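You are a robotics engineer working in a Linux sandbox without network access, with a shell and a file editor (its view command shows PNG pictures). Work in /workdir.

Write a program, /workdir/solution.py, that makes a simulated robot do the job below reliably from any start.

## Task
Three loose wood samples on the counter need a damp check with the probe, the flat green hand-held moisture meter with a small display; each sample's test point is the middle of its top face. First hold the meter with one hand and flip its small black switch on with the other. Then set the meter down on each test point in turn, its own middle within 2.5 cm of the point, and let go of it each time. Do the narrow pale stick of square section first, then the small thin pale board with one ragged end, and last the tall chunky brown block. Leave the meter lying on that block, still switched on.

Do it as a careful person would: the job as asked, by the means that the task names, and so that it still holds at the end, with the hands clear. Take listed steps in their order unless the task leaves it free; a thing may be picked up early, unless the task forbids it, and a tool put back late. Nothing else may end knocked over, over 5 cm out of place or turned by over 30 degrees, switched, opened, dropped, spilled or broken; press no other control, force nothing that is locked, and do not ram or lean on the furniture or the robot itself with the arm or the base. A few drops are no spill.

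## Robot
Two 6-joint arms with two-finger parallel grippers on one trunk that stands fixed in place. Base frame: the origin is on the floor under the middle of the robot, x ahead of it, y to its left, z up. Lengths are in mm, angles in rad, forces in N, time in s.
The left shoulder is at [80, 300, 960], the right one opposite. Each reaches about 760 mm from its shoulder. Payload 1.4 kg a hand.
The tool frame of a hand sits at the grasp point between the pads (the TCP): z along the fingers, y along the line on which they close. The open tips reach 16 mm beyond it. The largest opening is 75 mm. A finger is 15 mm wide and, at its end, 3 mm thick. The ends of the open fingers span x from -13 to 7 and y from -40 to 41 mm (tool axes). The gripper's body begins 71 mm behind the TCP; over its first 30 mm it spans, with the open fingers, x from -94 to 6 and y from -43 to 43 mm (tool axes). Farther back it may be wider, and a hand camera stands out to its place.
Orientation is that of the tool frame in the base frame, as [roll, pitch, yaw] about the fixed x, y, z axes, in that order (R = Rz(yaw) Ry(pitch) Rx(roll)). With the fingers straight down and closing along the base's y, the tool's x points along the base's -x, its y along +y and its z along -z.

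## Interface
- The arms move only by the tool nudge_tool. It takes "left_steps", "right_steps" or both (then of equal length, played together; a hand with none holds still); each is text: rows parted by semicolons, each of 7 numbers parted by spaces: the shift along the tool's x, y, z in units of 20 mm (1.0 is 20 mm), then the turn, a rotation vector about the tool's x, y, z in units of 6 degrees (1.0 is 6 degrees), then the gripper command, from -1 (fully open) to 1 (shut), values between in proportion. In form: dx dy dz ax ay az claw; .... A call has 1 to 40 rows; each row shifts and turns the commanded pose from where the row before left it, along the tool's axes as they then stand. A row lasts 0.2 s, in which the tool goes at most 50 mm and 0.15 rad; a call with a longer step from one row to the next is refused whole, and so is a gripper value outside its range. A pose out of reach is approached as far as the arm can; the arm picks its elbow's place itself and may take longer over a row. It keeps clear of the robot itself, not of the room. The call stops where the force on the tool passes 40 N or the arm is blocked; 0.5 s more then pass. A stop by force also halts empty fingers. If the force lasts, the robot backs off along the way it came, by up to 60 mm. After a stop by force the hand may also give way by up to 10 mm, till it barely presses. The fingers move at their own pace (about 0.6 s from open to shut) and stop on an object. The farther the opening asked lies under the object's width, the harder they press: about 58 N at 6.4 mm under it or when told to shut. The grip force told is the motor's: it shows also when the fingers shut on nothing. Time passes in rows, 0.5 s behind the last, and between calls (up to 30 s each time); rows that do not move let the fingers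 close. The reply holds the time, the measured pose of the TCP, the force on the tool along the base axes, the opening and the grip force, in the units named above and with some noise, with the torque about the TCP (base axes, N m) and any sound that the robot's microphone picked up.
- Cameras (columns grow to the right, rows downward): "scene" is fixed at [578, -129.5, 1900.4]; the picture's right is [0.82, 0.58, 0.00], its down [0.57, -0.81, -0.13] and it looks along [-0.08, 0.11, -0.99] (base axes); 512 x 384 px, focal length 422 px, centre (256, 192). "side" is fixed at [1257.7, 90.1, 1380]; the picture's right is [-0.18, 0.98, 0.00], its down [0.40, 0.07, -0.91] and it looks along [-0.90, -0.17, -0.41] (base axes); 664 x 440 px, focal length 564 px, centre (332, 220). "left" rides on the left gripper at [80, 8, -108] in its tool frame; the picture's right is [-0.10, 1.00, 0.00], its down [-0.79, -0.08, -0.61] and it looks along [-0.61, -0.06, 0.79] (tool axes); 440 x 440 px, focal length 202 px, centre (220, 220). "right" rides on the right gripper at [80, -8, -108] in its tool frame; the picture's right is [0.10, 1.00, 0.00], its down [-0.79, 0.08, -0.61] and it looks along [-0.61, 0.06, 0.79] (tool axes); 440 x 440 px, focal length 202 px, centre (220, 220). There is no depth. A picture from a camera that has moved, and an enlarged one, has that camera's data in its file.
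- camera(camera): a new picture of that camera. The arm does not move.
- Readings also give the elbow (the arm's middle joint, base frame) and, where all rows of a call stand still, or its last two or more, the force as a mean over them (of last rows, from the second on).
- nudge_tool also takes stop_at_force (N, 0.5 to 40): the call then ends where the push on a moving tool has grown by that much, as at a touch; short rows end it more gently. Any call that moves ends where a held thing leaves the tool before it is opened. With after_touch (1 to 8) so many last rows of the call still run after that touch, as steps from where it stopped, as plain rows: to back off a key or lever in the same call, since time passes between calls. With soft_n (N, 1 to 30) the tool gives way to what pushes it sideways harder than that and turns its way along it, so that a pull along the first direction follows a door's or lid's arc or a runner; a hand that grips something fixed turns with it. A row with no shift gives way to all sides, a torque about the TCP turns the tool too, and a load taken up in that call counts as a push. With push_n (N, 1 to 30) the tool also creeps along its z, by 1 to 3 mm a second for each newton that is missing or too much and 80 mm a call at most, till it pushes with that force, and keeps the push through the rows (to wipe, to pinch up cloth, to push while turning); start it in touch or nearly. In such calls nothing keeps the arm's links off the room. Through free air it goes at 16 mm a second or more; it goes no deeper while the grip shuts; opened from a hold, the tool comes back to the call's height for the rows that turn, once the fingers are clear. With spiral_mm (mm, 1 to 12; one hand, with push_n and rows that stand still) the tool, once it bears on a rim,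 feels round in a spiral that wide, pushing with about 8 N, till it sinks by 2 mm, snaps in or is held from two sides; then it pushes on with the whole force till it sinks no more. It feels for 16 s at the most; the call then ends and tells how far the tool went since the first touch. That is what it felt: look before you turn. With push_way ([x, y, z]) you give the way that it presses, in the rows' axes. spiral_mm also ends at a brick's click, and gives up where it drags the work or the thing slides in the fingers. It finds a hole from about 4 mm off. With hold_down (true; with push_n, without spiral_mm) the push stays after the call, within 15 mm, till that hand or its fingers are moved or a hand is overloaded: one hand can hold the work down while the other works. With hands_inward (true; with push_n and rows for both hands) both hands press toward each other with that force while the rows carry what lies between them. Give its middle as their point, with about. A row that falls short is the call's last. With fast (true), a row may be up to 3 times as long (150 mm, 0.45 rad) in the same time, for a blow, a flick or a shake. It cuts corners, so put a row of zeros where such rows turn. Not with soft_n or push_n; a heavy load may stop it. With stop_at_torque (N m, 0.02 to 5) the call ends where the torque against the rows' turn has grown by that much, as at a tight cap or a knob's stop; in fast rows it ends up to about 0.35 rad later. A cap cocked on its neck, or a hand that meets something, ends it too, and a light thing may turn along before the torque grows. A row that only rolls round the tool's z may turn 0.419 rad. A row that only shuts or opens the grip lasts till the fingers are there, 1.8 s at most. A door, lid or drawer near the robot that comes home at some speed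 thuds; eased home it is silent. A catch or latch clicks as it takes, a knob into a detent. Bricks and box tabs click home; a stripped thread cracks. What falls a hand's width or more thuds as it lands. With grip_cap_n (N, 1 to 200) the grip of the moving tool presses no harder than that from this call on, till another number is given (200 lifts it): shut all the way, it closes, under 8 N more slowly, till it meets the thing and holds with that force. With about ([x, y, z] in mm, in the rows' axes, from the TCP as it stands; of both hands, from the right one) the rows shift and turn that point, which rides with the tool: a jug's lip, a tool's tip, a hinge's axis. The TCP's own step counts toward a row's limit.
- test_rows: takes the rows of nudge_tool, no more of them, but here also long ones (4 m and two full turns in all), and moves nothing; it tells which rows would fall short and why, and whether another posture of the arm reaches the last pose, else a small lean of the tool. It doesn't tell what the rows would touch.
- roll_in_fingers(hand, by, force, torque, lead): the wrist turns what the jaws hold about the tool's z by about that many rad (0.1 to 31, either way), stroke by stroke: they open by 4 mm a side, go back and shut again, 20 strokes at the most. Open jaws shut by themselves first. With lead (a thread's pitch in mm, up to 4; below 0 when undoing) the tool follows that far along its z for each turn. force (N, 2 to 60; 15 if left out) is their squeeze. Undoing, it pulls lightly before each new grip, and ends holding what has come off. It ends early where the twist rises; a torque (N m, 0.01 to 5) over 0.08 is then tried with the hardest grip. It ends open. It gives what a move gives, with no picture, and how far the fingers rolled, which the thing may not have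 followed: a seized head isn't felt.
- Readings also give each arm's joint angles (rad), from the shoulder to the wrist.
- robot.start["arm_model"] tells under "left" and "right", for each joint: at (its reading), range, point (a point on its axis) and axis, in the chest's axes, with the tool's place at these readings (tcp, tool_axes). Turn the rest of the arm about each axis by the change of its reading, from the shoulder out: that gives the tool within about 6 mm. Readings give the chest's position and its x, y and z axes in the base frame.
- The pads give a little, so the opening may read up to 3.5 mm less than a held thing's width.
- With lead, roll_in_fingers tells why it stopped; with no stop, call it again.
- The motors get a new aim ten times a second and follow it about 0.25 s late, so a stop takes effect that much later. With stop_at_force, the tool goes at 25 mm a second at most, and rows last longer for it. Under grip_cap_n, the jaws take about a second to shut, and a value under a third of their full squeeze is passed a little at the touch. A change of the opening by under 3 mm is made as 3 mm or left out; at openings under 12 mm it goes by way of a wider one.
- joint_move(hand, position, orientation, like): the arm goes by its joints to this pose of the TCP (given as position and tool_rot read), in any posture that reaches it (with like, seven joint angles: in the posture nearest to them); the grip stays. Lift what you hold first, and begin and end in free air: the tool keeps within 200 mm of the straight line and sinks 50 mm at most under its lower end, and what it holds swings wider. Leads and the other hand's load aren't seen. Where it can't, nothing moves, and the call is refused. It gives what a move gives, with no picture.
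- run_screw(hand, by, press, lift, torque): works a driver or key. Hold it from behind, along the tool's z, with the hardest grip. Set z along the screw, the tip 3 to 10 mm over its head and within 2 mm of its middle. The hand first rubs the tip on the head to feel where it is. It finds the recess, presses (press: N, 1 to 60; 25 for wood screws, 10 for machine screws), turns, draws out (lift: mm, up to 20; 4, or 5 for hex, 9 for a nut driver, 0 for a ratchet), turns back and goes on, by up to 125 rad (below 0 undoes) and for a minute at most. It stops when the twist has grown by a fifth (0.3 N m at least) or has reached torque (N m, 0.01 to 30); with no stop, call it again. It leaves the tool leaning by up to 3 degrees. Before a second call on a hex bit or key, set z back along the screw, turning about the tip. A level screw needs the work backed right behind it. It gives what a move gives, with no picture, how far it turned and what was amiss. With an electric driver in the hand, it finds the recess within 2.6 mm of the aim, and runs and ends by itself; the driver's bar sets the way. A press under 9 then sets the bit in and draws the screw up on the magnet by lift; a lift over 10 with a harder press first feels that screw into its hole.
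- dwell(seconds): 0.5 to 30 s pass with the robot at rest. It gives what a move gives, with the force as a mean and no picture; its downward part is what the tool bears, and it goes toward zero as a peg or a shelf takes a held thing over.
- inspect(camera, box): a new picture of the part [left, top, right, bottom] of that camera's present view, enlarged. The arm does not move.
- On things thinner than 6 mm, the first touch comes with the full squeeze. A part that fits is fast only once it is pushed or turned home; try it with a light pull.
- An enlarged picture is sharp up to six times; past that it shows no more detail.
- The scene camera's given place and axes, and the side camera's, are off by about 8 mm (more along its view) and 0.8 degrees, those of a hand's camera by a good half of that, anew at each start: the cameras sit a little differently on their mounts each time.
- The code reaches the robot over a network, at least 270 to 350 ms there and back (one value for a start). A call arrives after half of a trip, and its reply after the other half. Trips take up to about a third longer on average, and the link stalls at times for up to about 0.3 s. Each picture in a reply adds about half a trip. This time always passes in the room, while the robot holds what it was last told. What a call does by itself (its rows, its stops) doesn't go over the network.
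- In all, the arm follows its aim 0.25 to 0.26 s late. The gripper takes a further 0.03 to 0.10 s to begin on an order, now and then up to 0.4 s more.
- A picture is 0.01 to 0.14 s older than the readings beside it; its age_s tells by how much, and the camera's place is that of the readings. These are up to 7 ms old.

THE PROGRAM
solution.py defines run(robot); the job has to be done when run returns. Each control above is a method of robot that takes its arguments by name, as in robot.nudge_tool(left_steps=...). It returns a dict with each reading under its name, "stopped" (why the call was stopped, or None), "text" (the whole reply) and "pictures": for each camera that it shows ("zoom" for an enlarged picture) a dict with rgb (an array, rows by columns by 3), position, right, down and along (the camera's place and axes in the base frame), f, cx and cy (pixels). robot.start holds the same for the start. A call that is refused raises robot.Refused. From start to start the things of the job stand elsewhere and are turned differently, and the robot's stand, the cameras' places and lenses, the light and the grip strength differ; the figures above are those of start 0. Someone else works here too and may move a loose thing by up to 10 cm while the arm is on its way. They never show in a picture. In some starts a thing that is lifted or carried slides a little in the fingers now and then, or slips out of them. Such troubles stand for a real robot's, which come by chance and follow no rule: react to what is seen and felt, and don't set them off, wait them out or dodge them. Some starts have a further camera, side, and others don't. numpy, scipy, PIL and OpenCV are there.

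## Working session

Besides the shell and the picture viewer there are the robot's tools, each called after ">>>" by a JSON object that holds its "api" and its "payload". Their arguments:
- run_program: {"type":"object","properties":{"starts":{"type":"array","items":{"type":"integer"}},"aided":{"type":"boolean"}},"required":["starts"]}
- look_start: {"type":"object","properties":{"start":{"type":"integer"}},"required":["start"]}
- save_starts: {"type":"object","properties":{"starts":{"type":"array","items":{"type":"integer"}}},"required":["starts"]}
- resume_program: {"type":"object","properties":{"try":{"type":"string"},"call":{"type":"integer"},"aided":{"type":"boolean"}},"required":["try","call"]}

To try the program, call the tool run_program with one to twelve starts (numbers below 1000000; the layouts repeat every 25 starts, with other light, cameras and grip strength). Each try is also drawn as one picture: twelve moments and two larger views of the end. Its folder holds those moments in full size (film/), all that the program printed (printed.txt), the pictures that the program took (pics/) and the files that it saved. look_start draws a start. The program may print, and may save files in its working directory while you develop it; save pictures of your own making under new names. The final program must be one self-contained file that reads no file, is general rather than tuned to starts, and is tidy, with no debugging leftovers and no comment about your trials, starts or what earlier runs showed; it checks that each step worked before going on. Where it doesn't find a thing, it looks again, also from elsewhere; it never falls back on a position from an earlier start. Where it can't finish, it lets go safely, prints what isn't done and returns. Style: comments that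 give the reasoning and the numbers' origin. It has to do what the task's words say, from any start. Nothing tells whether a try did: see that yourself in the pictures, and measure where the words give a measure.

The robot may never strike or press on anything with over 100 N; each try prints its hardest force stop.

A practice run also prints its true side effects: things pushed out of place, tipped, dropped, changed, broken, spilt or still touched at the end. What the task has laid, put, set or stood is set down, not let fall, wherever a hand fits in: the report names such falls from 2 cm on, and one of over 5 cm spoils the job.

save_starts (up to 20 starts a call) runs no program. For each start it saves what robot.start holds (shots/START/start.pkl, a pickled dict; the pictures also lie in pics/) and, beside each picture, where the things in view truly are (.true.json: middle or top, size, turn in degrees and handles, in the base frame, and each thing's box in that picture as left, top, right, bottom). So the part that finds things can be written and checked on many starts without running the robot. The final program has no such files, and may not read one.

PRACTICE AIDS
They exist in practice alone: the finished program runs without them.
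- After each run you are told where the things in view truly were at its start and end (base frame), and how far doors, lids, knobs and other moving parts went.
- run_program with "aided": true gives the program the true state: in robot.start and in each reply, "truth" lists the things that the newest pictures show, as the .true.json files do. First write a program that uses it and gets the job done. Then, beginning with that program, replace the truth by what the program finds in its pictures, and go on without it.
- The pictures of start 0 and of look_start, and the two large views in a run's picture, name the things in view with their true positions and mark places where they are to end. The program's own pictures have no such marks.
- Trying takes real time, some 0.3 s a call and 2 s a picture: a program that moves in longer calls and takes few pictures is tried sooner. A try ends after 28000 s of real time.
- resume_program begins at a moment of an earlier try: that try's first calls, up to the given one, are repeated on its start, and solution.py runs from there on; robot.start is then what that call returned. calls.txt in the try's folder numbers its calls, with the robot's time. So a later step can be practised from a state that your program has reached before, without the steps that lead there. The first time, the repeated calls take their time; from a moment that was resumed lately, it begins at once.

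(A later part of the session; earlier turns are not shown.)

```bash
cd /workdir/dev; cat p3_hand.py
```

```text
# ---------------------------------------------------------------- the hands
class Trouble(Exception):
    """A step did not work out; the job looks at the counter afresh and goes on."""


def finger_points(width, side):
    levels = ((16, -6, 3.5), (0, -20, 5.5), (-20, -33, 8), (-45, -62, 14), (-71, -94, 22))
    return np.array([(x, side * (width / 2 + y), z) for z, back, thick in levels for x in (6, back) for y in (0, thick)])


BODY_POINTS = np.vstack([block_points((6, -44, -94), (-45, 0, 45), (-71, -101)), block_points((0, -90), (-45, 45), (-170, -240))])


def camera_points(side):
    return np.vstack([block_points((73, 99), (8 * side - 12, 8 * side + 12), (-103, -129)), [(45, 8 * side, -115)]])


class Link:
    def __init__(self, robot):
        self.robot, self.reading, self.clicks = robot, dict(robot.start), 0
        self.lenses = dict(robot.start["pictures"])

    def call(self, control, **arguments):
        reply = getattr(self.robot, control)(**arguments)
        self.reading.update(reply)
        self.clicks += "click" in reply.get("heard", "")
        return reply

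    def look(self, camera, T=None, points=None, margin=0):
        if points is None:
            return View(self.call("camera", camera=camera)["pictures"][camera], T)
        whole = View(self.lenses[camera], T)
        size = np.array(whole.rgb.shape[1::-1])
        px = whole.project(points)
        pad = margin * whole.per_mm(pose(np.mean(points, 0)))
        low, high = np.clip(px.min(0) - pad, 0, size), np.clip(px.max(0) + pad, 0, size)
        half = size / 2 * np.clip(((high - low) / size).max(), 1 / 6, 1)
        middle = np.clip((low + high) / 2, half, size - half)
        box = [int(v) for v in (*middle - half, *middle + half)]
        return View(self.call("inspect", camera=camera, box=box)["pictures"]["zoom"], whole.T)


STIFFNESS = np.array([80, 80, 80, 10, 10, 10])
LAG = np.array([0.003, 0.012, 0.007, 0.006, 0.0045, 0.004])


def between(start, goal, n):
    change = inv(start) @ goal
    return [start @ pose(change[:3, 3] * s, rotvec(change) * s) for s in np.arange(1, n + 1) / n]


def rows_needed(start, goal, step):
    change = inv(start) @ goal
    return int(max(np.linalg.norm(change[:3, 3]), 250 * angle(change)) / step) + 1


def drive(aims):
    """Play lists of aims, one list a hand and all of one length, in rows and calls as short as the robot asks for."""
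    rows = {hand: [] for hand in aims}
    for goals in zip(*aims.values()):
        starts = [(rows[hand] or [hand.aim])[-1] for hand in aims]
        n = max(rows_needed(a, b, 35) for a, b in zip(starts, goals))
        for hand, a, b in zip(aims, starts, goals):
            rows[hand] += between(a, b, n)
    first = next(iter(aims))
    for k in range(0, len(rows[first]), 40):
        reply = first.link.call("nudge_tool", **{hand.name + "_steps": hand.rows(rows[hand][k:k + 40]) for hand in aims})
        for hand in aims:
            short = any(key.startswith(hand.name + " hand out of reach") for key in reply)
            hand.aim = hand.read() if short or reply["stopped"] else rows[hand][k:k + 40][-1]
        if reply["stopped"]:
            raise Trouble("the arm was stopped: " + reply["stopped"])


class Hand:
    def __init__(self, link, name):
        self.link, self.name, self.side = link, name, 1 if name == "left" else -1
        self.aim, self.went, self.claw = self.read(), np.zeros(6), -1.0
        self.skew, self.shift = np.eye(4), np.zeros(3)
        self.mount = inv(self.aim) @ View(link.lenses[name]).T
        self.held, self.placed = None, False

    def read(self):
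        T = pose(self.link.reading[self.name + "_position"])
        T[:3, :3] = Rotation.from_euler("xyz", self.link.reading[self.name + "_tool_rot"]).as_matrix()
        return T

    @property
    def width(self):
        return self.link.reading[self.name + "_gripper_width"]

    @property
    def tool(self):
        return shifted(self.read() @ self.skew, self.shift)

    @property
    def lead(self):
        return np.linalg.norm((self.aim - self.read())[:3, 3])

    def as_read(self, T):
        return shifted(T, -self.shift) @ inv(self.skew)

    def joints(self, T):
        return joints_for(self.name, self.as_read(np.asarray(T)))[0]

    def slack(self, T):
        return slack(self.name, self.as_read(np.asarray(T)))

    def points(self, width=None):
        width = self.width if width is None else width
        return np.vstack([finger_points(width, 1), finger_points(width, -1), BODY_POINTS, camera_points(self.side)])

    def rows(self, aims):
        steps = [inv(a) @ b for a, b in zip([self.aim] + aims, aims)]
        return ";".join(" ".join("%.4f" % v for v in (*T[:3, 3] / 20, *rotvec(T) / (6 * DEG), self.claw)) for T in steps)

    def command(self, aims):
        drive({self: aims})

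    def follow(self, joint_path):
        now = self.joints(self.tool)
        sag = joints_for(self.name, self.aim)[0] - now - self.went * LAG
        went, aims = self.went, []
        for q, step in zip(joint_path, np.diff(np.vstack([now, joint_path]), axis=0)):
            went = went + np.minimum(np.abs(step) / 0.004, 1) * (np.sign(step) - went)
            aims.append(tool_at(self.name, q + sag + went * LAG))
        lag = joints_for(self.name, self.aim)[0] - now
        self.command(aims)
        moved = self.joints(self.tool) - now
        taken_up = (joints_for(self.name, self.aim)[0] - self.joints(self.tool) - lag) / LAG
        self.went = np.where(np.abs(moved) > 0.004, went if len(aims) > 2 else np.sign(moved), np.clip(self.went + taken_up, -0.8, 0.8))

    def arc(self, start, goal, step):
        a, b = self.joints(start), self.joints(goal)
        n = max(rows_needed(start, goal, step), int(np.abs(b - a).max() / (0.005 * step)) + 1)
        return [shifted(tool_at(self.name, a + (b - a) * s) @ self.skew, self.shift) for s in np.arange(1, n + 1) / n]

    def move(self, goal, step=12):
        if self.slack(goal) < 0.5:
            raise Trouble("the %s hand cannot reach that far" % self.name)
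        self.follow(self.joints(between(self.tool, goal, rows_needed(self.tool, goal, step))))

    def settle(self, goal, within=1.5, step=12, tries=5):
        for _ in range(tries):
            left = inv(self.tool) @ goal
            if np.linalg.norm(left[:3, 3]) < within and angle(left) < 1 * DEG:
                break
            self.move(goal, step)

    def wound(self, force, point):
        """How far the joints' aims must run ahead for the hand to press with `force` at `point`."""
        q, local = self.joints(self.tool), apply(inv(self.tool), [point])
        moved = [apply(tool_at(self.name, q + step) - tool_at(self.name, q), local)[0] for step in 0.001 * np.eye(6)]
        return np.array(moved) @ force / STIFFNESS

    def jaws(self, width):
        self.claw = 1 - 2 * width / 75
        self.command([self.aim] * 2)

    def cover_from_afar(self, view, margin):
        elbow = self.link.reading[self.name + "_elbow"] + self.shift
        for part in (finger_points(self.width, 1), finger_points(self.width, -1), BODY_POINTS,
                     np.vstack([camera_points(self.side), [(0, 0, -115)]])):
            view.hide(apply(self.tool, part), margin)
        view.hide([apply(self.tool, [WRIST_IN_TOOL])[0], elbow], 65)
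        view.hide([BASE[self.name], elbow], 65)

    def look(self, points=None, margin=0):
        view = self.link.look(self.name, self.tool @ self.mount, points, margin)
        view.T = self.tool @ self.mount
        for side in (1, -1):
            view.hide(apply(self.tool, finger_points(self.width, side)))
        return view

    def calibrate(self):
        view = self.look(apply(self.tool, [(0, -40, 16), (0, 40, 16)]), 20)
        view.T, view.hidden[:] = self.mount, 0
        fingers, agree = locate(view, np.eye(4), finger_edges, 14, (6, 6, 6, 0.008, 0.008, 0.008))
        if agree > 0.6:
            self.mount = inv(fingers) @ self.mount
        return agree > 0.6

    def take_bearing(self, known, seen, sure=False):
        """A thing that lies at `known` showed at `seen`: put the difference down to the hand."""
        skew = self.skew @ inv(self.tool) @ known @ inv(seen) @ self.tool
        in_hand = inv(self.tool) @ seen
        if sure or angle(skew) < (6.5 if self.placed else 9.5) * DEG or angle(inv(self.skew) @ skew) < 4 * DEG:
            self.skew = pose(turn=rotvec(skew))
        self.shift = self.shift + (known - self.tool @ in_hand)[:3, 3]
        self.placed = True
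        return self.tool @ in_hand
```

```bash
cd /workdir/dev; cat p4_plan.py
```

```text
# ---------------------------------------------------------------- what stands on the counter
METER_POINTS = block_points((-72, -36, 0, 36, 72), (-26, 0, 26), (0,))
METER_HULL = np.vstack([SHELL, meter_ring(-1, 7), meter_ring(3, 0), block_points((-50, -33), (-5, 5), (36,)),
                        block_points((73,), (-10, 10), (8, 16))])
MIDDLE_X = -4.0
UNDERSIDE = np.array([(x, y, 0.0) for x in range(-68, 55, 2) for y in range(-21, 22, 2)])
CLUTTER_Z = COUNTER_Z + 40
MAP_SHAPE = (300, 560)
MAP_CORNER = map_frame(COUNTER_Z, 0, MAP_SHAPE)[:2, 3]


def box_gap(points, T, size):
    local = apply(inv(T), points.reshape(-1, 3)) + (0, 0, size[2] / 2)
    return np.linalg.norm(np.maximum(np.abs(local) - np.array(size) / 2, 0), axis=1).reshape(points.shape[:-1])


def at_level(view, T, z):
    """Slide a pose along the camera's line of sight to the height at which the thing must lie."""
    return flat(*view.on_plane(view.project(T[:3, 3]), z), yaw_of(T))


class Counter:
    def __init__(self):
        self.samples, self.meter, self.under, self.lit = {}, None, None, None
        self.from_edge = self.from_clutter = np.full(MAP_SHAPE[::-1], 200.0)

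    def fit_sample(self, eye, name, guess):
        view = eye([guess[:3, 3]], 105)
        if self.meter is not None:
            view.hide(apply(self.meter, METER_HULL), 2)
        T, agree = locate_sample(view, guess, name, 10, (10, 10, 25, 0.025, 0.025, 0.06))
        return at_level(view, T, guess[2, 3]), agree, shown(view, guess, box_edges(SIZE[name])).mean()

    def has_left(self, eye, name):
        _, agree, in_sight = self.fit_sample(eye, name, self.samples[name])
        return in_sight > 0.4 and agree < 0.48

    def find_sample(self, eye, whole, name):
        known = self.samples.get(name)
        covered = (known is not None and self.meter is not None
                   and box_gap(apply(self.meter, UNDERSIDE), known, SIZE[name]).min() < 3)

        def guesses():
            if known is not None:
                yield known
            if not covered:
                yield from (guess for _, guess in box_candidates(whole, name))

        for guess in guesses():
            T, agree, in_sight = self.fit_sample(eye, name, guess)
            if agree > 0.5 and (in_sight > 0.6 or covered):
                self.samples[name] = T
                return True
        return covered

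    def resting(self, T):
        """The pose in which a meter at T's place and heading comes to rest on the counter and the samples."""
        level = T = flat(*T[:3, 3], yaw_of(T))
        for _ in range(2):
            points = apply(T, UNDERSIDE)
            ground = np.full(len(points), COUNTER_Z)
            for name, top in self.samples.items():
                over = np.all(np.abs(apply(inv(top), points)[:, :2]) < np.array(SIZE[name][:2]) / 2 - 2, axis=1)
                ground[over] = np.maximum(ground[over], top[2, 3])
            plane = np.c_[np.ones(len(points)), UNDERSIDE[:, :2]]
            z, nose_up, left_up = linprog((1, MIDDLE_X, 0), -plane, -ground, bounds=[(0, None), (-0.7, 0.7), (-0.7, 0.7)]).x
            pitch = np.arcsin(nose_up)
            T = (shifted(level, (0, 0, z - level[2, 3])) @ pose(turn=(0, -pitch, 0))
                 @ pose(turn=(np.arcsin(left_up / np.cos(pitch)), 0, 0)))
        return T

    def laid(self, view, T):
        """Slide a fitted meter along the line of sight until it rests on something."""
        top = view.project(apply(T, [(0, 0, 22)])[0])
        for _ in range(3):
            T = self.resting(T)
            seen = apply(T, [(0, 0, 22)])[0]
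            T = shifted(T, view.on_plane(top, seen[2]) - seen)
        return T

    def find_meter(self, eye, whole):
        middle = greenest(whole)
        if middle is None:
            return False
        view = eye([middle[:3, 3]], 105)
        fits = []
        for turn in (0, np.pi):
            guess = middle @ flat(0, 0, 0, turn) @ pose((7, 0, 0))
            for _ in range(2):
                fits.append(locate(view, self.laid(view, guess), meter_edges, 12, (10, 10, 20, 0.08, 0.08, 0.1)))
                guess = fits[-1][0]
        T, agree = max(fits, key=lambda found: found[1])
        if agree < 0.45:
            return False
        lean = lever_lean(view, T) if agree > 0.8 else 0
        self.lit = True if lean > 0.3 or shows_digits(view, T) else False if lean < -0.15 else None
        self.meter = self.laid(view, T)
        level = self.meter[2, 2] > 0.999
        self.under = next((name for name, top in self.samples.items() if level and abs(top[2, 3] - self.meter[2, 3]) < 2), None)
        return True

    def search(self, eye, wanted):
        """Look for the wanted things through this eye; returns those that it did not find."""
        whole = eye()
        return [name for name in wanted
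                if not (self.find_meter(eye, whole) if name == "meter" else self.find_sample(eye, whole, name))]

    def map_free_room(self, whole):
        light, red, yellow = cv2.split(against_counter(whole))
        wood = ((np.abs(red) < 0.09) & (yellow > -0.1) & (light > -0.6)).astype(np.uint8)
        white = (light > 0) & (wood == 0) & (np.abs(red) < 0.2)
        paint = white & (cv2.morphologyEx(white.astype(np.uint8), cv2.MORPH_OPEN, np.ones((15, 15))) == 0)
        if self.meter is not None:
            whole.hide(apply(self.meter, METER_HULL), 6)
        for name, T in self.samples.items():
            whole.hide(apply(T, box_corners(SIZE[name], 10)))
        top = np.zeros(MAP_SHAPE[::-1], np.uint8)
        bare = from_above(whole, wood, COUNTER_Z, 0, MAP_SHAPE)[0]
        cv2.fillConvexPoly(top, cv2.convexHull(largest_patch(bare)), 1)
        things = from_above(whole, ((wood == 0) & ~paint & (whole.hidden == 0)).astype(np.uint8), COUNTER_Z + 10, 0, MAP_SHAPE)[0]
        things = cv2.morphologyEx(things & cv2.erode(top, np.ones((15, 15))), cv2.MORPH_OPEN, np.ones((4, 4)))
        self.from_edge = CELL * cv2.distanceTransform(top, cv2.DIST_L2, 5)
        self.from_clutter = CELL * np.minimum(cv2.distanceTransform(1 - things, cv2.DIST_L2, 5), 200)

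    def lookup(self, chart, points):
        cells = np.round((points[..., :2] - MAP_CORNER) / CELL).astype(int)
        return chart[np.clip(cells[..., 1], 0, chart.shape[0] - 1), np.clip(cells[..., 0], 0, chart.shape[1] - 1)]

    def gaps(self, points, but=None):
        gap = np.hypot(self.lookup(self.from_clutter, points), np.maximum(points[..., 2] - CLUTTER_Z, 0)) + 3
        for name, T in self.samples.items():
            if name != but:
                gap = np.minimum(gap, box_gap(points, T, SIZE[name]))
        return gap.min(-1)

    def room(self, points):
        return np.minimum(self.gaps(points), points[..., 2].min(-1) - COUNTER_Z)


def greenest(view):
    """Middle and long axis of the greenest patch within reach."""
    green, frame = from_above(view, np.maximum(view.green, 0), COUNTER_Z + 45, 0, MAP_SHAPE)
    _, peak, _, (column, row) = cv2.minMaxLoc(cv2.GaussianBlur(green, (0, 0), 20 / CELL))
    near = cv2.circle(np.zeros(green.shape, np.uint8), (column, row), int(110 / CELL), 1, -1)
    patch = largest_patch(near & (green > 0.6 * peak))
    if peak < 0.04 or patch is None:
        return None
    (column, row), sides, angle = cv2.minAreaRect(patch)
    return frame @ flat(CELL * column, CELL * row, -22, (angle + 90 * (sides[0] < sides[1])) * DEG)


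def largest_patch(mask):
    mask = cv2.morphologyEx(mask.astype(np.uint8), cv2.MORPH_OPEN, np.ones((3, 3)))
    count, labels, stats, _ = cv2.connectedComponentsWithStats(mask)
    return cv2.findNonZero((labels == 1 + stats[1:, 4].argmax()).astype(np.uint8)) if count > 1 else None


# ---------------------------------------------------------------- planning
def grip_pose(x, tilt):
    return pose((x, 0, 3 + 16 * np.cos(tilt) + 5.7 * np.sin(tilt))) @ tilted(tilt)


GRIP_X, GRIP_TILT = (a.ravel() for a in np.meshgrid([20, 5, -10, -25, -42], np.arange(10, 66, 5) * DEG))
GRIPS = np.array([grip_pose(x, tilt) for x, tilt in zip(GRIP_X, GRIP_TILT)])
GRIP_COST = 3 * (np.minimum(GRIP_X + 5, 0) / 40) ** 2 + 0.3 * (GRIP_TILT - 25 * DEG) ** 2 + np.maximum(GRIP_TILT / DEG - 40, 0) ** 2 / 100
HOVER = 35.0
STOPOVER = 2.0
HOPELESS = 1000.0


def pinch(room, plenty, least):
    """Cost of a margin: nothing where there is plenty, 4 at the least that will do, rising steeply below."""
    return 4 * (np.maximum(plenty - room, 0) / (plenty - least)) ** 3


def flip_room(x, tilt):
    return np.where(x > -17, 43 + 0.42 * np.minimum(x, 12) - 0.92 * tilt / DEG, 0)


def grip_of(held):
    """Place along the meter, height and tilt of the tool, from the meter's pose in the hand."""
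    grip = inv(held)
    return grip[0, 3], grip[2, 3], np.arctan2(grip[0, 2], -grip[2, 2])


def squared(held):
    x, z, tilt = grip_of(held)
    return inv(pose((x, 0, z)) @ tilted(tilt))


def fit_to_flip(hand):
    x, _, tilt = grip_of(hand.held)
    return flip_room(x, tilt) > 9


FLIP_COST = np.where(flip_room(GRIP_X, GRIP_TILT) > 12, pinch(flip_room(GRIP_X, GRIP_TILT), 26, 12), np.inf)


def handling_cost(counter, hand, rests, support, grips):
    """Cost of standing the meter at each of `rests`, or lifting it from there, with each of `grips`."""
    tools = rests[:, None] @ grips
    reach = np.minimum(hand.slack(tools), hand.slack(shifted(tools, (0, 0, HOVER))))
    cost = np.full(reach.shape, np.inf)
    ok = reach > 7
    points = hand.points(75)
    tips = points[:, 2] > -30
    cost[ok] = (pinch(reach[ok], 38, 10) + pinch(counter.gaps(apply(tools[ok], points[tips]), support), 25, 3)
                + pinch(counter.room(apply(tools[ok], points[~tips])), 32, 10))
    return cost


def rests_on(counter, name):
    top = counter.samples[name]
    rests = np.array([flat(*top[:3, 3], yaw) @ pose((-MIDDLE_X, 0, 0)) for yaw in np.arange(-90, 91, 6) * DEG])
    return rests, pinch(counter.gaps(apply(rests, METER_POINTS), name), 25, 6)


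def free_spots(counter):
    spots = np.array([flat(x, y, COUNTER_Z, yaw * DEG) for x in range(390, 660, 22) for y in range(-330, 391, 24)
                      for yaw in range(-60, 61, 20)])
    cost = pinch(counter.gaps(apply(spots, METER_POINTS)), 40, 16) + pinch(counter.lookup(counter.from_edge, spots[:, :3, 3]), 95, 52)
    return spots[cost < 6], cost[cost < 6]


class Route:
    """Costs of doing the remaining steps, with stops on the bare counter to change the grip or the hand."""

    def __init__(self, counter, hands, steps):
        self.counter, self.step = counter, steps[0]
        self.spots, spot_cost = free_spots(counter)
        at_spots = {h: handling_cost(counter, h, self.spots, None, GRIPS) for h in hands}
        self.to_go = {h: np.zeros(len(GRIPS)) for h in hands}

        def onward(lift):
            return np.min([(lift[h] + GRIP_COST + self.to_go[h]).min(1, initial=HOPELESS) for h in hands], 0)

        for step in reversed(steps):
            if step in SIZE:
                self.rests, cost = rests_on(counter, step)
                at_rests = {h: handling_cost(counter, h, self.rests, step, GRIPS) for h in hands}
                self.from_rest = cost + (onward(at_rests) if step != steps[-1] else 0)
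                direct = {h: (at_rests[h] + self.from_rest[:, None]).min(0) for h in hands}
            else:
                direct = {h: FLIP_COST + self.to_go[h] for h in hands}
            self.direct = self.to_go = direct
            for _ in range(3):
                self.from_spot = STOPOVER + spot_cost + onward(at_spots)
                self.to_go = {h: np.minimum(direct[h], (at_spots[h] + self.from_spot[:, None]).min(0, initial=np.inf))
                              for h in hands}

    def pick(self, hand, failed):
        lift = handling_cost(self.counter, hand, self.counter.meter[None], self.counter.under, GRIPS)[0]
        cost = lift + GRIP_COST + np.minimum(self.to_go[hand], HOPELESS)
        for grip in (grip for who, grip in failed if who is hand):
            cost[(GRIP_X == GRIP_X[grip]) & (np.abs(GRIP_TILT - GRIP_TILT[grip]) < 12 * DEG)] += STOPOVER
        return cost.min(), cost.argmin()

    def destination(self, hand, direct):
        """Where the meter that this hand holds goes next: its pose there and the sample under it."""
        options = [(self.spots, self.from_spot, None)]
        if direct and self.step in SIZE:
            options.append((self.rests, self.from_rest, self.step))
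        best = np.inf, None, None
        for rests, onward, support in options:
            costs = handling_cost(self.counter, hand, rests, support, inv(hand.held)[None])[:, 0] + onward
            for cost, T in zip(costs, rests):
                best = min(best, (cost + effort(hand.tool @ hand.held, T), T, support), key=lambda option: option[0])
        if best[1] is None:
            raise Trouble("there is no place within reach to set the meter down")
        return best[1:]


def from_arm(hand, tool, T):
    """How far T lies, seen from above, from the line between the shoulder and the tool."""
    return np.linalg.norm(np.linspace(BASE[hand.name], tool[:3, 3], 20)[:, :2] - T[:2, 3], axis=1).min()


def effort(a, b):
    return np.linalg.norm((a - b)[:2, 3]) / 1000 + 0.2 * (yaw_of(inv(a) @ b)) ** 2


PUSH_POINT = np.array([5.6, 0, 5])


def poke(holder, x, y, z):
    """Pose of the other hand, in the meter's frame, with the leading corner of its shut fingers at x, y, z."""
    s = holder.side
    from_rear = np.clip(16 - 0.35 * inv(holder.held)[0, 3], 9, 20) * DEG
    return (pose((x, s * y, z), (-s * 102 * DEG, 0, 0)) @ pose(turn=(0, from_rear, 0)) @ pose(-PUSH_POINT))


STAND_OFF = (-80, -88, 68)
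LEVER = (-50.5, 5, 31)


def flip_station(counter, holder, other):
    stations = np.array([flat(x, y, z, -holder.side * yaw * DEG) for x in range(400, 661, 20) for y in range(-200, 201, 25)
                         for z in (945, 970, 1000, 1025) for yaw in range(0, 61, 12)])
    cost = pinch(counter.lookup(counter.from_edge, stations[:, :3, 3]), 100, 45) + (stations[:, 2, 3] - 945) / 80
    cost += 0.2 * pinch(counter.gaps(apply(stations, METER_POINTS) * (1, 1, 0) + (0, 0, COUNTER_Z)), 20, 0)
    cost += pinch(counter.room(apply(stations, METER_POINTS)), 40, 22)
    for hand, T in ((holder, inv(holder.held)), (other, poke(holder, -35, 5, 31)), (other, poke(holder, *STAND_OFF))):
        cost += pinch(hand.slack(stations @ T), 35, 10) + pinch(counter.room(apply(stations @ T, hand.points(54 * (hand is holder)))), 45, 22)
    cost += [effort(holder.tool @ holder.held, T) for T in stations]
    return stations[cost.argmin()]
```

```bash
cd /workdir/dev; cat p5_job.py
```

```text
# ---------------------------------------------------------------- the job
STEPS = ("switch", "stick", "board", "block")
LOOSE = (12, 12, 12, 0.06, 0.06, 0.06)
ASKEW = (20, 20, 20, 0.12, 0.12, 0.08)
GRIPPED = (12, 2, 12, 0.02, 0.08, 0.02)
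SLOPING = (12, 12, 12, 0.2, 0.2, 0.08)
ROUNDS = 30


class Job:
    def __init__(self, robot):
        self.link = Link(robot)
        self.hands = [Hand(self.link, name) for name in HANDS]
        self.counter = Counter()
        self.steps = list(STEPS)
        self.doubted = set()
        self.laid_on, self.setbacks, self.failed_grips = None, 0, []

    @property
    def holder(self):
        return next((hand for hand in self.hands if hand.held is not None), None)

    def other(self, hand):
        return self.hands[hand is self.hands[0]]

    # ------------------------------------------------------------ moving about
    def room(self, hand, path):
        points = hand.points()
        if hand.held is not None:
            points = np.vstack([points, apply(hand.held, METER_POINTS)])
        points = apply(np.array(path), points)
        room = self.counter.room(points)
        if self.counter.meter is not None:
            room = np.minimum(room, box_gap(points, self.counter.meter @ pose((0, 0, 34)), (146, 54, 34)).min(-1))
        return room

    def raised(self, hand, T, level):
        T = shifted(T, (0, 0, max(level - T[2, 3], 0)))
        inward = (BASE[hand.name] - T[:3, 3]) * (1, 1, 0)
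        share, tip = (a.ravel() for a in np.meshgrid(np.arange(0, 0.3, 0.005), np.arange(0, 45, 2) * DEG))
        options = np.array([shifted(T, inward * s) @ pose(turn=(0, -t, 0)) for s, t in zip(share, tip)])
        return options[(share + 0.5 * tip + np.maximum(12 - hand.slack(options), 0)).argmin()]

    def rise(self, hand, by):
        hand.move(self.raised(hand, hand.tool, hand.tool[2, 3] + by), 6)

    def travel(self, hand, goal):
        start, best = hand.tool, (np.inf, None)
        for level in (0, 980, 1005, 1030, 1055, 1080, 1110):
            stops = [start] + [self.raised(hand, T, level) for T in (start, goal) if T[2, 3] < level] + [goal]
            path = [T for a, b in zip(stops, stops[1:]) for T in hand.arc(a, b, 16)]
            room = self.room(hand, [start] + path)
            places = np.array([start] + path)[:, :3, 3]
            from_ends = [room[k] + 0.2 * np.linalg.norm(places - places[k], axis=1) - 3 for k in (0, -1)]
            lack = (np.minimum(28, np.minimum(*from_ends)) - room).max()
            if lack < best[0] - 1:
                best = lack, path
            if lack <= 0:
                break
        hand.follow(hand.joints(best[1]))

    def park(self, hand):
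        goal = pose((290, hand.side * 360, 1100), (0, 0, hand.side * 0.2)) @ tilted(55 * DEG)
        if np.linalg.norm((hand.tool - goal)[:3, 3]) > 60:
            if np.linalg.norm((hand.tool - self.other(hand).tool)[:3, 3]) < 170 and hand.tool[2, 2] > -0.4:
                hand.move(shifted(hand.tool @ pose((-15, 0, -70)), (0, 0, 25)), 8)
            if hand.tool[2, 3] < 1030:
                self.rise(hand, 1040 - hand.tool[2, 3])
            self.travel(hand, goal)
        if hand.claw > -1:
            hand.jaws(75)

    def wake(self, hand):
        hand.move(shifted(hand.tool, (0, 0, 100)), 20)
        x = hand.tool[0, 3] + 10
        for y, tilt in ((310, 20), (250, 10), (340, 30)):
            hand.follow(hand.joints(hand.arc(hand.tool, pose((x, hand.side * y, 1040)) @ tilted(tilt * DEG), 20)))
            if hand.calibrate():
                break

    # ------------------------------------------------------------ looking from above
    def scene(self, points=None, margin=0):
        view = self.link.look("scene", None, points, margin)
        for hand in self.hands:
            hand.cover_from_afar(view, 12)
        if self.holder:
            view.hide(apply(self.holder.tool @ self.holder.held, METER_HULL), 12)
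        return view

    def survey(self):
        self.counter.meter = self.counter.under = None
        missing = self.counter.search(self.scene, ["meter", *SIZE])
        for hand in self.hands:
            for y in (250, 60):
                if missing:
                    hand.follow(hand.joints(hand.arc(hand.tool, pose((480, hand.side * y, 1130)) @ tilted(50 * DEG), 20)))
                    missing = self.counter.search(hand.look, missing)
            self.park(hand)
        if missing:
            raise Trouble("not in sight: the " + ", the ".join(missing))
        self.counter.map_free_room(self.scene())

    def look_out(self, hand):
        missing = self.counter.search(self.scene, [name for name in SIZE if name in self.doubted])
        been = [self.counter.samples[name] for name in missing]
        for _ in range(3):
            if missing:
                spots = [shifted(T, (0, 0, 105)) @ inv(hand.held) for T in free_spots(self.counter)[0]]
                spots = [T for T in spots if hand.slack(T) > 10] or [hand.tool]
                self.rise(hand, max(spots[0][2, 3] - hand.tool[2, 3], 0))
                been.append(max(spots, key=lambda T: min(from_arm(hand, T, B) for B in been)))
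                self.travel(hand, been[-1])
                missing = self.counter.search(self.scene, missing)
        if missing:
            raise Trouble("not in sight: the " + ", the ".join(missing))

    def watch(self):
        for name in SIZE:
            if name not in self.doubted and name != self.counter.under and self.counter.has_left(self.scene, name):
                self.doubted.add(name)
                raise Trouble("the %s is not where it was" % name)

    # ------------------------------------------------------------ looking with the hands
    def sight_meter(self, hand, meter, span):
        view = hand.look(apply(meter, SHELL), 12 + span)
        seen, agree = locate(view, meter, meter_edges, span if span > 10 else 0, LOOSE)
        if span <= 10 and agree < 0.55:
            seen, agree = locate(view, meter, meter_edges, span, LOOSE)
        if span > 40 and (agree < 0.62 or meter[2, 2] < 0.99):
            level = flat(*meter[:3, 3], yaw_of(meter))
            for roll, pitch in [(0, 0), (0, 15), (0, -15), (0, 30), (0, -30), (22, 0), (-22, 0), (45, 0), (-45, 0)]:
                guess = level @ pose(turn=(roll * DEG, pitch * DEG, 0))
                seen, agree = max((seen, agree), locate(view, guess, meter_edges, span, SLOPING), key=lambda found: found[1])
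        limit = (25 if hand.placed else 35) + 12 * self.setbacks
        if agree < (0.5 if span > 10 else 0.4) or np.linalg.norm((seen - meter)[:2, 3]) > limit:
            raise Trouble("the meter is not where it was")
        meter = hand.take_bearing(meter, seen)
        if not self.other(hand).placed:
            self.other(hand).shift = hand.shift.copy()
        return meter

    def from_the_side(self, holder, other, span):
        meter = holder.tool @ holder.held
        view = other.look(apply(meter, SHELL), 12 + span)
        edges = side_edges(apply(inv(holder.held), finger_points(holder.width, -holder.side)))
        return locate(view, meter, edges, span, ASKEW if span > 20 else LOOSE)

    def line_up(self, holder, other, span):
        seen, agree = self.from_the_side(holder, other, span)
        if agree < 0.5:
            raise Trouble("the free hand's camera does not find the meter")
        return other.take_bearing(holder.tool @ holder.held, seen, sure=True)

    def check_hold(self, hand):
        meter = hand.tool @ hand.held
        view = hand.look(apply(meter, SHELL), 15)
        seen, agree = locate(view, meter, meter_edges, 0, GRIPPED)
        if agree < 0.55:
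            self.link.call("dwell", seconds=0.7)
        if not 38 < hand.width < 56:
            raise Trouble("the meter is not in the hand")
        if agree < 0.55:
            swings = [hand.tool @ pose(turn=(0, a * DEG, 0)) @ hand.held for a in (0, -12, 12, -25, 25)]
            fits = [(seen, agree)] + [locate(view, T, meter_edges, 15, GRIPPED) for T in swings]
            merit = [share * shown(view, T, meter_edges)[0] for T, share in fits]
            best = np.argmax(merit)
            if merit[best] > merit[0] + 0.07 and fits[best][1] > 0.52:
                seen, agree = fits[best]
        if agree < 0.36:
            raise Trouble("the meter has turned in the hand")
        hand.held = squared(inv(hand.tool) @ seen)
        return shows_digits(view, seen)

    def sight_from_above(self, hand):
        meter = hand.tool @ hand.held
        view = self.link.look("scene", None, apply(meter, SHELL), 35)
        for each in self.hands:
            each.cover_from_afar(view, 5)
        seen, agree = locate(view, meter, meter_edges, 16, (10, 10, 10, 0.03, 0.03, 0.03), all_round=0.6)
        if agree > 0.35:
            believed, seen = (apply(T, [(0, 0, 22)])[0] for T in (meter, seen))
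            hand.shift = hand.shift + view.on_plane(view.project(seen), believed[2]) - believed

    def sample_view(self, hand, tool, view):
        view.T, view.hidden[:] = tool @ hand.mount, 0
        for part in (finger_points(hand.width, 1), finger_points(hand.width, -1), apply(hand.held, METER_HULL)):
            view.hide(apply(tool, part), 1.5)
        return view

    def sight_sample(self, hand, name, rest):
        top, edges = self.counter.samples[name], box_edges(SIZE[name])
        view = View(self.link.lenses[hand.name])
        options = []
        for offset in block_points((-20, 20, 55), (-105, -70, 0, 70, 105), (45, 80)):
            tool = rest @ pose(offset) @ inv(hand.held)
            if hand.slack(tool) > 10 and self.room(hand, [tool])[0] > 24:
                merit = np.sqrt(shown(self.sample_view(hand, tool, view), top, edges)).sum()
                edge = self.counter.lookup(self.counter.from_edge, (tool @ hand.held)[:3, 3])
                options.append((merit - np.linalg.norm(offset) / 70 - np.linalg.norm((tool - hand.tool)[:3, 3]) / 200 - pinch(edge, 70, 25), tool))
        for _ in range(2):
            if options:
                tool = max(options, key=lambda option: option[0])[1]
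                options = [option for option in options if np.linalg.norm((option[1] - tool)[:3, 3]) > 60]
                self.travel(hand, tool)
                self.check_hold(hand)
                self.watch()
                view = self.sample_view(hand, hand.tool, hand.look(apply(top, box_corners(SIZE[name])), 25))
                seen, agree = locate_sample(view, top, name, 30, (8, 8, 10, 0.03, 0.03, 0.03))
                if agree > 0.5:
                    hand.take_bearing(top, seen)
                    return
        if name not in self.doubted:
            self.doubted.add(name)
            raise Trouble("the hand's camera does not find the " + name)

    # ------------------------------------------------------------ the steps
    def fetch(self):
        route = Route(self.counter, self.hands, self.steps)
        hand = min(self.hands, key=lambda h: route.pick(h, self.failed_grips)[0])
        meter, (cost, grip) = self.counter.meter, route.pick(hand, self.failed_grips)
        if cost == np.inf:
            raise Trouble("the meter is out of reach")
        above = [self.raised(hand, meter @ pose((-20, 0, 0)) @ GRIPS[grip], meter[2, 3] + z) for z in (95, 115, 135, 155)]
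        self.travel(hand, next((T for T in above if self.room(hand, [T])[0] > 35), above[-1]))
        meter = self.counter.meter = self.sight_meter(hand, meter, 45)
        self.watch()
        cost, grip = Route(self.counter, self.hands, self.steps).pick(hand, self.failed_grips)
        if cost == np.inf:
            raise Trouble("the meter is out of the %s hand's reach" % hand.name)
        self.travel(hand, meter @ pose((0, 0, HOVER)) @ GRIPS[grip])
        meter = self.sight_meter(hand, meter, 15)
        self.failed_grips.append((hand, grip))
        goal = pose((0, 0, 3.5 * (meter[2, 3] > COUNTER_Z + 3))) @ GRIPS[grip]
        for height in (HOVER, 14, 0):
            hand.settle(meter @ pose((0, 0, height)) @ goal, 2.5 if height else 1.5, 6, 3)
            meter = self.sight_meter(hand, meter, 8)
        hand.settle(meter @ goal, 1.5, 6, 3)
        if np.any(np.abs(inv(meter) @ hand.tool - goal)[:3, 3] > (10, 7, 4.5)):
            raise Trouble("the fingers did not get down beside the meter")
        hand.held, self.counter.meter, self.counter.under = squared(inv(hand.tool) @ meter), None, None
        hand.jaws(0)
        self.check_hold(hand)
        self.rise(hand, HOVER + 5)
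        self.check_hold(hand)
        self.failed_grips.pop()

    def press(self, holder, other):
        meter = holder.tool @ holder.held
        lever = apply(meter, [LEVER])[0]
        way = meter[:3, :3] @ (1, 0, -0.2)
        per_newton = {holder: holder.wound(-way, lever), other: other.wound(way, lever)}
        base = {hand: joints_for(hand.name, hand.aim)[0] for hand in per_newton}

        def aims(forces):
            return {hand: [tool_at(hand.name, base[hand] + f * per_newton[hand]) for f in forces] for hand in base}

        clicks, force = self.link.clicks, 0
        for peak in range(2, 27, 2):
            if min(slack(hand.name, T) for hand, (T,) in aims([peak]).items()) < 1:
                break
            forces = list(np.arange(peak, force, -0.7)[::-1])
            force = min(peak, 8)
            if peak > force:
                forces += [peak, *range(peak, force - 1, -2)]
            drive(aims(forces))
            if self.link.clicks > clicks or holder.width < 38:
                break
            seen, agree = self.from_the_side(holder, other, 8)
            x, y, z = apply(inv(seen) @ other.tool, [PUSH_POINT])[0]
            if agree < 0.4 or x > LEVER[0] + 12 or holder.side * y < -4 or z > 36:
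                break
        drive(aims(np.linspace(force, 0, force + 2)[1:]))

    def flip(self, holder, other):
        self.travel(holder, flip_station(self.counter, holder, other) @ inv(holder.held))
        self.check_hold(holder)
        meter = holder.tool @ holder.held
        other.jaws(0)
        self.travel(other, self.raised(other, meter @ poke(holder, *STAND_OFF) @ pose((0, 0, -40)), 1040))
        self.watch()
        other.move(meter @ poke(holder, *STAND_OFF), 10)
        for _ in range(3):
            self.check_hold(holder)
            meter = self.line_up(holder, other, 50)
            for place in ((-66, -38, 42), (-61, 5, 36), (-56, 5, 31.5)):
                other.settle(meter @ poke(holder, *place), 1.5, 6)
                meter = self.line_up(holder, other, 8)
            clicks = self.link.clicks
            other.move(meter @ poke(holder, *LEVER), 3)
            self.attempt(self.press, holder, other)
            if self.link.clicks > clicks:
                self.steps.pop(0)
            other.move(other.tool @ pose((-6, 0, -40)), 6)
            other.move(holder.tool @ holder.held @ poke(holder, *STAND_OFF), 10)
            if self.check_hold(holder) and self.steps[0] == "switch":
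                self.steps.pop(0)
            if self.steps[0] != "switch":
                return self.park(other)
        raise Trouble("the switch did not go over")

    def lower(self, hand, place, floor):
        start, asked, sank = hand.tool[2, 3], 0.0, 4.0
        while hand.tool[2, 3] > floor:
            before = hand.tool[:3, 3]
            step = np.r_[np.clip(place - before, -3, 3)[:2] * 0.6 * (sank > 2.5), -4]
            hand.command([shifted(hand.aim, step / 2), shifted(hand.aim, step)])
            asked, sank = asked + 4, before[2] - hand.tool[2, 3]
            if asked - (start - hand.tool[2, 3]) >= 9:
                hand.command([shifted(hand.aim, (0, 0, 8))])
                return True
        return False

    def touch_down(self, hand, place, floor):
        if not self.lower(hand, place, floor):
            raise Trouble("there is nothing under the meter")

    def release(self, hand):
        self.counter.meter, hand.held = hand.tool @ hand.held, None
        hand.jaws(75)
        self.rise(hand, HOVER + 10)

    def deliver(self, hand):
        rest, support = Route(self.counter, self.hands, self.steps).destination(hand, True)
        self.watch()
        if support:
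            self.sight_sample(hand, support, rest)
        self.travel(hand, rest @ pose((0, 0, HOVER)) @ inv(hand.held))
        self.watch()
        self.check_hold(hand)
        self.sight_from_above(hand)
        hand.settle(rest @ pose((0, 0, 14)) @ inv(hand.held), 1.5, 6)
        self.check_hold(hand)
        self.sight_from_above(hand)
        goal = rest @ inv(hand.held)
        hand.move(shifted(goal, (0, 0, 7)), 4)
        self.touch_down(hand, goal[:3, 3], goal[2, 3] - (13 if support else 30))
        if support and np.linalg.norm((hand.tool - goal)[:2, 3]) > 4.5:
            goal[2, 3] = hand.tool[2, 3]
            self.rise(hand, 16)
            hand.settle(shifted(goal, (0, 0, 16)), 1.5, 6, 3)
            hand.move(shifted(goal, (0, 0, 8)), 4)
            self.lower(hand, goal[:3, 3], goal[2, 3] + 1.5)
        self.release(hand)
        self.laid_on = support

    def put_aside(self, hand):
        rest, _ = Route(self.counter, self.hands, self.steps).destination(hand, False)
        self.travel(hand, rest @ pose((0, 0, HOVER + 20)) @ inv(hand.held))
        self.touch_down(hand, hand.tool[:3, 3], COUNTER_Z - 15)
        self.release(hand)

    def take_stock(self):
        counter, laid_on, self.laid_on = self.counter, self.laid_on, None
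        if counter.lit is False:
            self.steps = list(STEPS)
        elif counter.lit and self.steps[0] == "switch":
            self.steps.pop(0)
        elif laid_on and laid_on == counter.under:
            if np.linalg.norm((counter.meter @ pose((MIDDLE_X, 0, 0)) - counter.samples[laid_on])[:2, 3]) < 14:
                self.steps.pop(0)

    def clear_hands(self):
        for hand in self.hands:
            if hand.width < 4:
                hand.held = None
            if hand.held is None:
                self.park(hand)

    def round(self):
        self.clear_hands()
        if self.holder and self.setbacks >= 3:
            return self.put_aside(self.holder)
        if self.holder:
            self.look_out(self.holder)
            self.check_hold(self.holder)
        else:
            self.survey()
            self.take_stock()
            if not self.steps:
                return
            self.fetch()
        hand = self.holder
        if self.steps[0] == "switch" and fit_to_flip(hand):
            other = self.other(hand)
            bearing = other.skew, other.shift, other.placed
            try:
                self.flip(hand, other)
            finally:
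                other.skew, other.shift, other.placed = bearing
        self.deliver(hand)
        self.doubted.clear()

    def let_go(self):
        self.clear_hands()
        if self.holder:
            try:
                self.put_aside(self.holder)
            except Trouble:
                self.touch_down(self.holder, self.holder.tool[:3, 3], COUNTER_Z - 15)
                self.release(self.holder)
            self.clear_hands()

    def attempt(self, step, *arguments):
        try:
            step(*arguments)
            return True
        except (Trouble, self.link.robot.Refused) as trouble:
            print("Setback:", trouble)
            return False

    def work(self):
        for hand in self.hands:
            self.attempt(self.wake, hand)
        for _ in range(ROUNDS):
            self.setbacks = 0 if self.attempt(self.round) else self.setbacks + 1
            if not self.steps:
                return print("Done: the meter is on, has lain on the stick and the board, and lies on the block.")
            if self.setbacks > 5:
                break
        self.attempt(self.let_go)
        print("Not done:", ", ".join("switching the meter on" if step == "switch" else "testing the " + step for step in self.steps))


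def run(robot):
    Job(robot).work()
```

```bash
cd /workdir/dev; cat wrap.py; cat rep.sh; cat summ.py; ls /workdir /workdir/*/ | head -80
```

```text
# ================================================================ development wrapper (not in the final file)
import traceback, os
LOG=open('log.txt','w'); PICS=[]; TR={}; NOW=[0]
def log(*a): print(f'{NOW[0]:6.1f}',*a,file=LOG,flush=True)
_print=print
_call=Link.call
def call(self,control,**k):
    r=_call(self,control,**k); NOW[0]=r.get('time_s',NOW[0])
    for t in r.get('truth') or []: TR[t['name']]=t
    snd={a:b for a,b in r.items() if 'sound' in a or 'heard' in a or 'reach' in a}
    if snd or r.get('stopped'): log('   !!',snd,r.get('stopped'))
    return r
Link.call=call
_drive=drive
MOVES=[]
def drive(aims):
    try: return _drive(aims)
    finally:
        for h in aims:
            r=h.link.reading; MOVES.append(dict(t=NOW[0],hand=h.name,aim=h.aim,read=h.read(),F=r[h.name+'_ft_force'],M=r[h.name+'_moment'],n=len(aims[h]),went=h.went))
            if VERBOSE: log('     ',h.name[0],len(aims[h]),'at',h.tool[:3,3].round(1),'lag',(h.aim-h.read())[:3,3].round(1),'F',r[h.name+'_ft_force'],'w',h.width)
_look=Link.look
def look(self,camera,T=None,points=None,margin=0):
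    v=_look(self,camera,T,points,margin); v.n=len(PICS); v.cam=camera
    PICS.append(dict(cam=camera,jpg=cv2.imencode('.png',v.rgb)[1],f=v.f,centre=v.centre,T=v.T.copy(),truth=dict(TR),t=NOW[0],fits=[]))
    if 'meter switch' in TR and VERBOSE: log('      pic',v.n,camera,'switch',TR['meter switch'].get('now'))
    return v
Link.look=look
_locate=locate
def locate(view,guess,edges,span,doubt,**k):
    T,a=_locate(view,guess,edges,span,doubt,**k); kind='meter' if 'side_edges' in edges.__qualname__ else {meter_edges:'meter',finger_edges:'tips'}.get(edges,'box')
    if kind=='box': kind=[n for n in SIZE for c in edges.__closure__ if np.shape(c.cell_contents)==(3,) and np.allclose(c.cell_contents+1,SIZE[n])][0]
    PICS[view.n]['fits'].append(dict(kind=kind,guess=guess,T=T,agree=a,span=span,doubt=doubt,viewT=view.T.copy(),hidden=cv2.imencode('.png',view.hidden)[1]))
    import sys
    f=sys._getframe(1); extra=''
    if f.f_code.co_name=='from_the_side': f=sys._getframe(2)
    if f.f_code.co_name=='press': extra=f"FORCE {f.f_locals['peak']} pt {apply(inv(T)@f.f_locals['other'].tool,[PUSH_POINT])[0].round(1)} sw {TR.get('meter switch',{}).get('now')}"
    log(f'   fit {view.n} {view.cam} {kind} {a:.2f}',six(inv(guess)@T),extra)
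    return T,a
def traced(cls,name,after=None):
    f=getattr(cls,name)
    def g(self,*a,**k):
        log(name,*[x.name if isinstance(x,Hand) else (six(x) if np.ndim(x)==2 else x) for x in a])
        r=f(self,*a,**k)
        if after: after(self,*a)
        return r
    setattr(cls,name,g)
def rel():
    tr=list(TR.values()); M=true_pose(tr,'meter')
    if M is None: return ''
    n=min((n for n in SIZE if true_pose(tr,n) is not None),key=lambda n:np.linalg.norm((true_pose(tr,n)-M)[:2,3])); d=(inv(M)@true_pose(tr,n))[:3,3]
    return f"{n} at {d.round(0)} tilt {TR['moisture meter']['tilt']} sw {TR.get('meter switch',{}).get('now')}"
def surveyed(j):
    tr=list(TR.values()); c=j.counter
    if tr: log('  err',*[f'{n} {(T-true_pose(tr,n))[:3,3].round(0)}' for n,T in {**c.samples,'meter':c.meter}.items() if true_pose(tr,n) is not None])
    log('  under',c.under,'slope',six(c.meter)[3:5],'lit',c.lit,'|',rel())
    if c.under: SUM.append(c.under+' '+(rel() or str((inv(c.meter)@c.samples[c.under])[:2,3].round(0))))
SUM=[]
traced(Job,'survey',surveyed)
traced(Job,'fetch',lambda j: log('  held',j.holder.name,six(inv(j.holder.held)),'skew',six(j.holder.skew)[3:],'shift',j.holder.shift.round(1),'w',j.holder.width))
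for n in ('flip','deliver','sight_sample','look_out','press','put_aside'): traced(Job,n)
traced(Job,'touch_down',lambda j,h,pl,low: log('  down',(h.tool[2,3]-low-13).round(1),six(h.tool@h.held)))
_sd=shows_digits
def shows_digits(view,T):
    v=_sd(view,T); log('   ink',view.n,view.cam,v,round(float(lever_lean(view,T)),2),TR.get('meter switch',{}).get('now')); return v
traced(Job,'release',None)
_rel=Job.release
def release(self,hand): log('  letgo',six(hand.tool@hand.held),rel()); _rel(self,hand)
Job.release=release
_fs=Counter.fit_sample
def fs(self,eye,name,guess):
    r=_fs(self,eye,name,guess); tr=list(TR.values()); P=true_pose(tr,name) if tr else None
    log('     sample',name,'agree %.2f shown %.2f'%r[1:],'' if P is None else 'off %.0f'%np.linalg.norm((P-guess)[:2,3])); return r
Counter.fit_sample=fs
_pick=Route.pick
def rp(self,hand,failed):
    c,g=_pick(self,hand,failed); log('   route',hand.name,round(c,1),GRIP_X[g],round(GRIP_TILT[g]/DEG)); return c,g
Route.pick=rp
_wound=Hand.wound
def print(*a,**k):
    _print(*a,**k)
    if 'file' not in k: log('PRINT',*a)
_run=run
def run(robot):
    try: _run(robot)
    except Exception: log(traceback.format_exc()); _print(traceback.format_exc()[-400:])
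    finally: pickle.dump(PICS,open('pics.pkl','wb')); pickle.dump(MOVES,open('moves.pkl','wb')); _print('; '.join(SUM))
#!/bin/bash
# brief report of a batch: rep.sh 013
for d in /workdir/runs/$1_start*; do L=$d/log.txt
echo "== $(basename $d) fetches $(grep -c ' fetch' $L) press $(grep -c ' press' $L) F $(grep FORCE $L | tail -1 | sed 's/.*FORCE//; s/  */ /g') minfit $(grep -E 'fit [0-9]+ (left|right) (stick|board|block)' $L | awk '{printf "%s ",$6}' | cut -c1-40)"
grep -E "slope \[.*[1-9].*\] lit|Error|lit None" $L | cut -c1-130 | head -3
done
import pickle, json, numpy as np, os, sys
for s in range(25):
    d=pickle.load(open(f'shots/{s}/start.pkl','rb'))
    T={}
    for c in d['pictures']:
        for t in json.load(open(f'shots/{s}/pics/000_{c}.true.json'))['things']:
            T[t['name']]=t
    p=d['pictures']['scene']
    print(s, list(d['pictures']), 'L',d['left_position'],'R',d['right_position'],'chest',d['chest position'], 'cam',p['position'],p['along'],p['f'],p['rgb'].shape)
    for n,t in T.items():
        if 'drawer' in n or 'door' in n: continue
        print('    ',n,t['centre'],t.get('size'),t.get('yaw'),t.get('foot_top_z'),t.get('axis',''),t.get('pivot',''),t.get('handles',''),t.get('now',''))
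/workdir:
__pycache__
dev
pics
runs
shots
solution.py
start0

/workdir/__pycache__/:
solution.cpython-313.pyc

/workdir/dev/:
base.py
build.sh
col.py
core.py
cs.py
dbg.py
e1.py
e2.py
e3.py
e_flip.py
e_k.py
err.pkl
firsts.pkl
fr.py
holds.pkl
holds2.pkl
kin.py
lib.py
m0.png
m0.txt
m1.txt
m18.png
m9.png
mk_probe.py
mock.py
mont.py
motion.py
mv.py
o_g.txt
o_gl.txt
o_glr.txt
o_glrp.txt
o_gr.txt
o_grp.txt
old
p1_geometry.py
p2_vision.py
p3_hand.py
p4_plan.py
p5_job.py
reach.py
rect.py
rep.sh
summ.py
t.png
t1.py
t2.png
t_blk.py
t_blk2.py
t_blk3.py
t_box.py
t_dim.py
t_err.py
t_faint.py
t_find.py
t_first.py
t_first2.py
t_first3.py
t_flipgeo.py
t_flipgeo2.py
t_flipgeo3.py
t_fr.py
t_green.py
t_hand.py
t_hold.py
t_hold2.py
```

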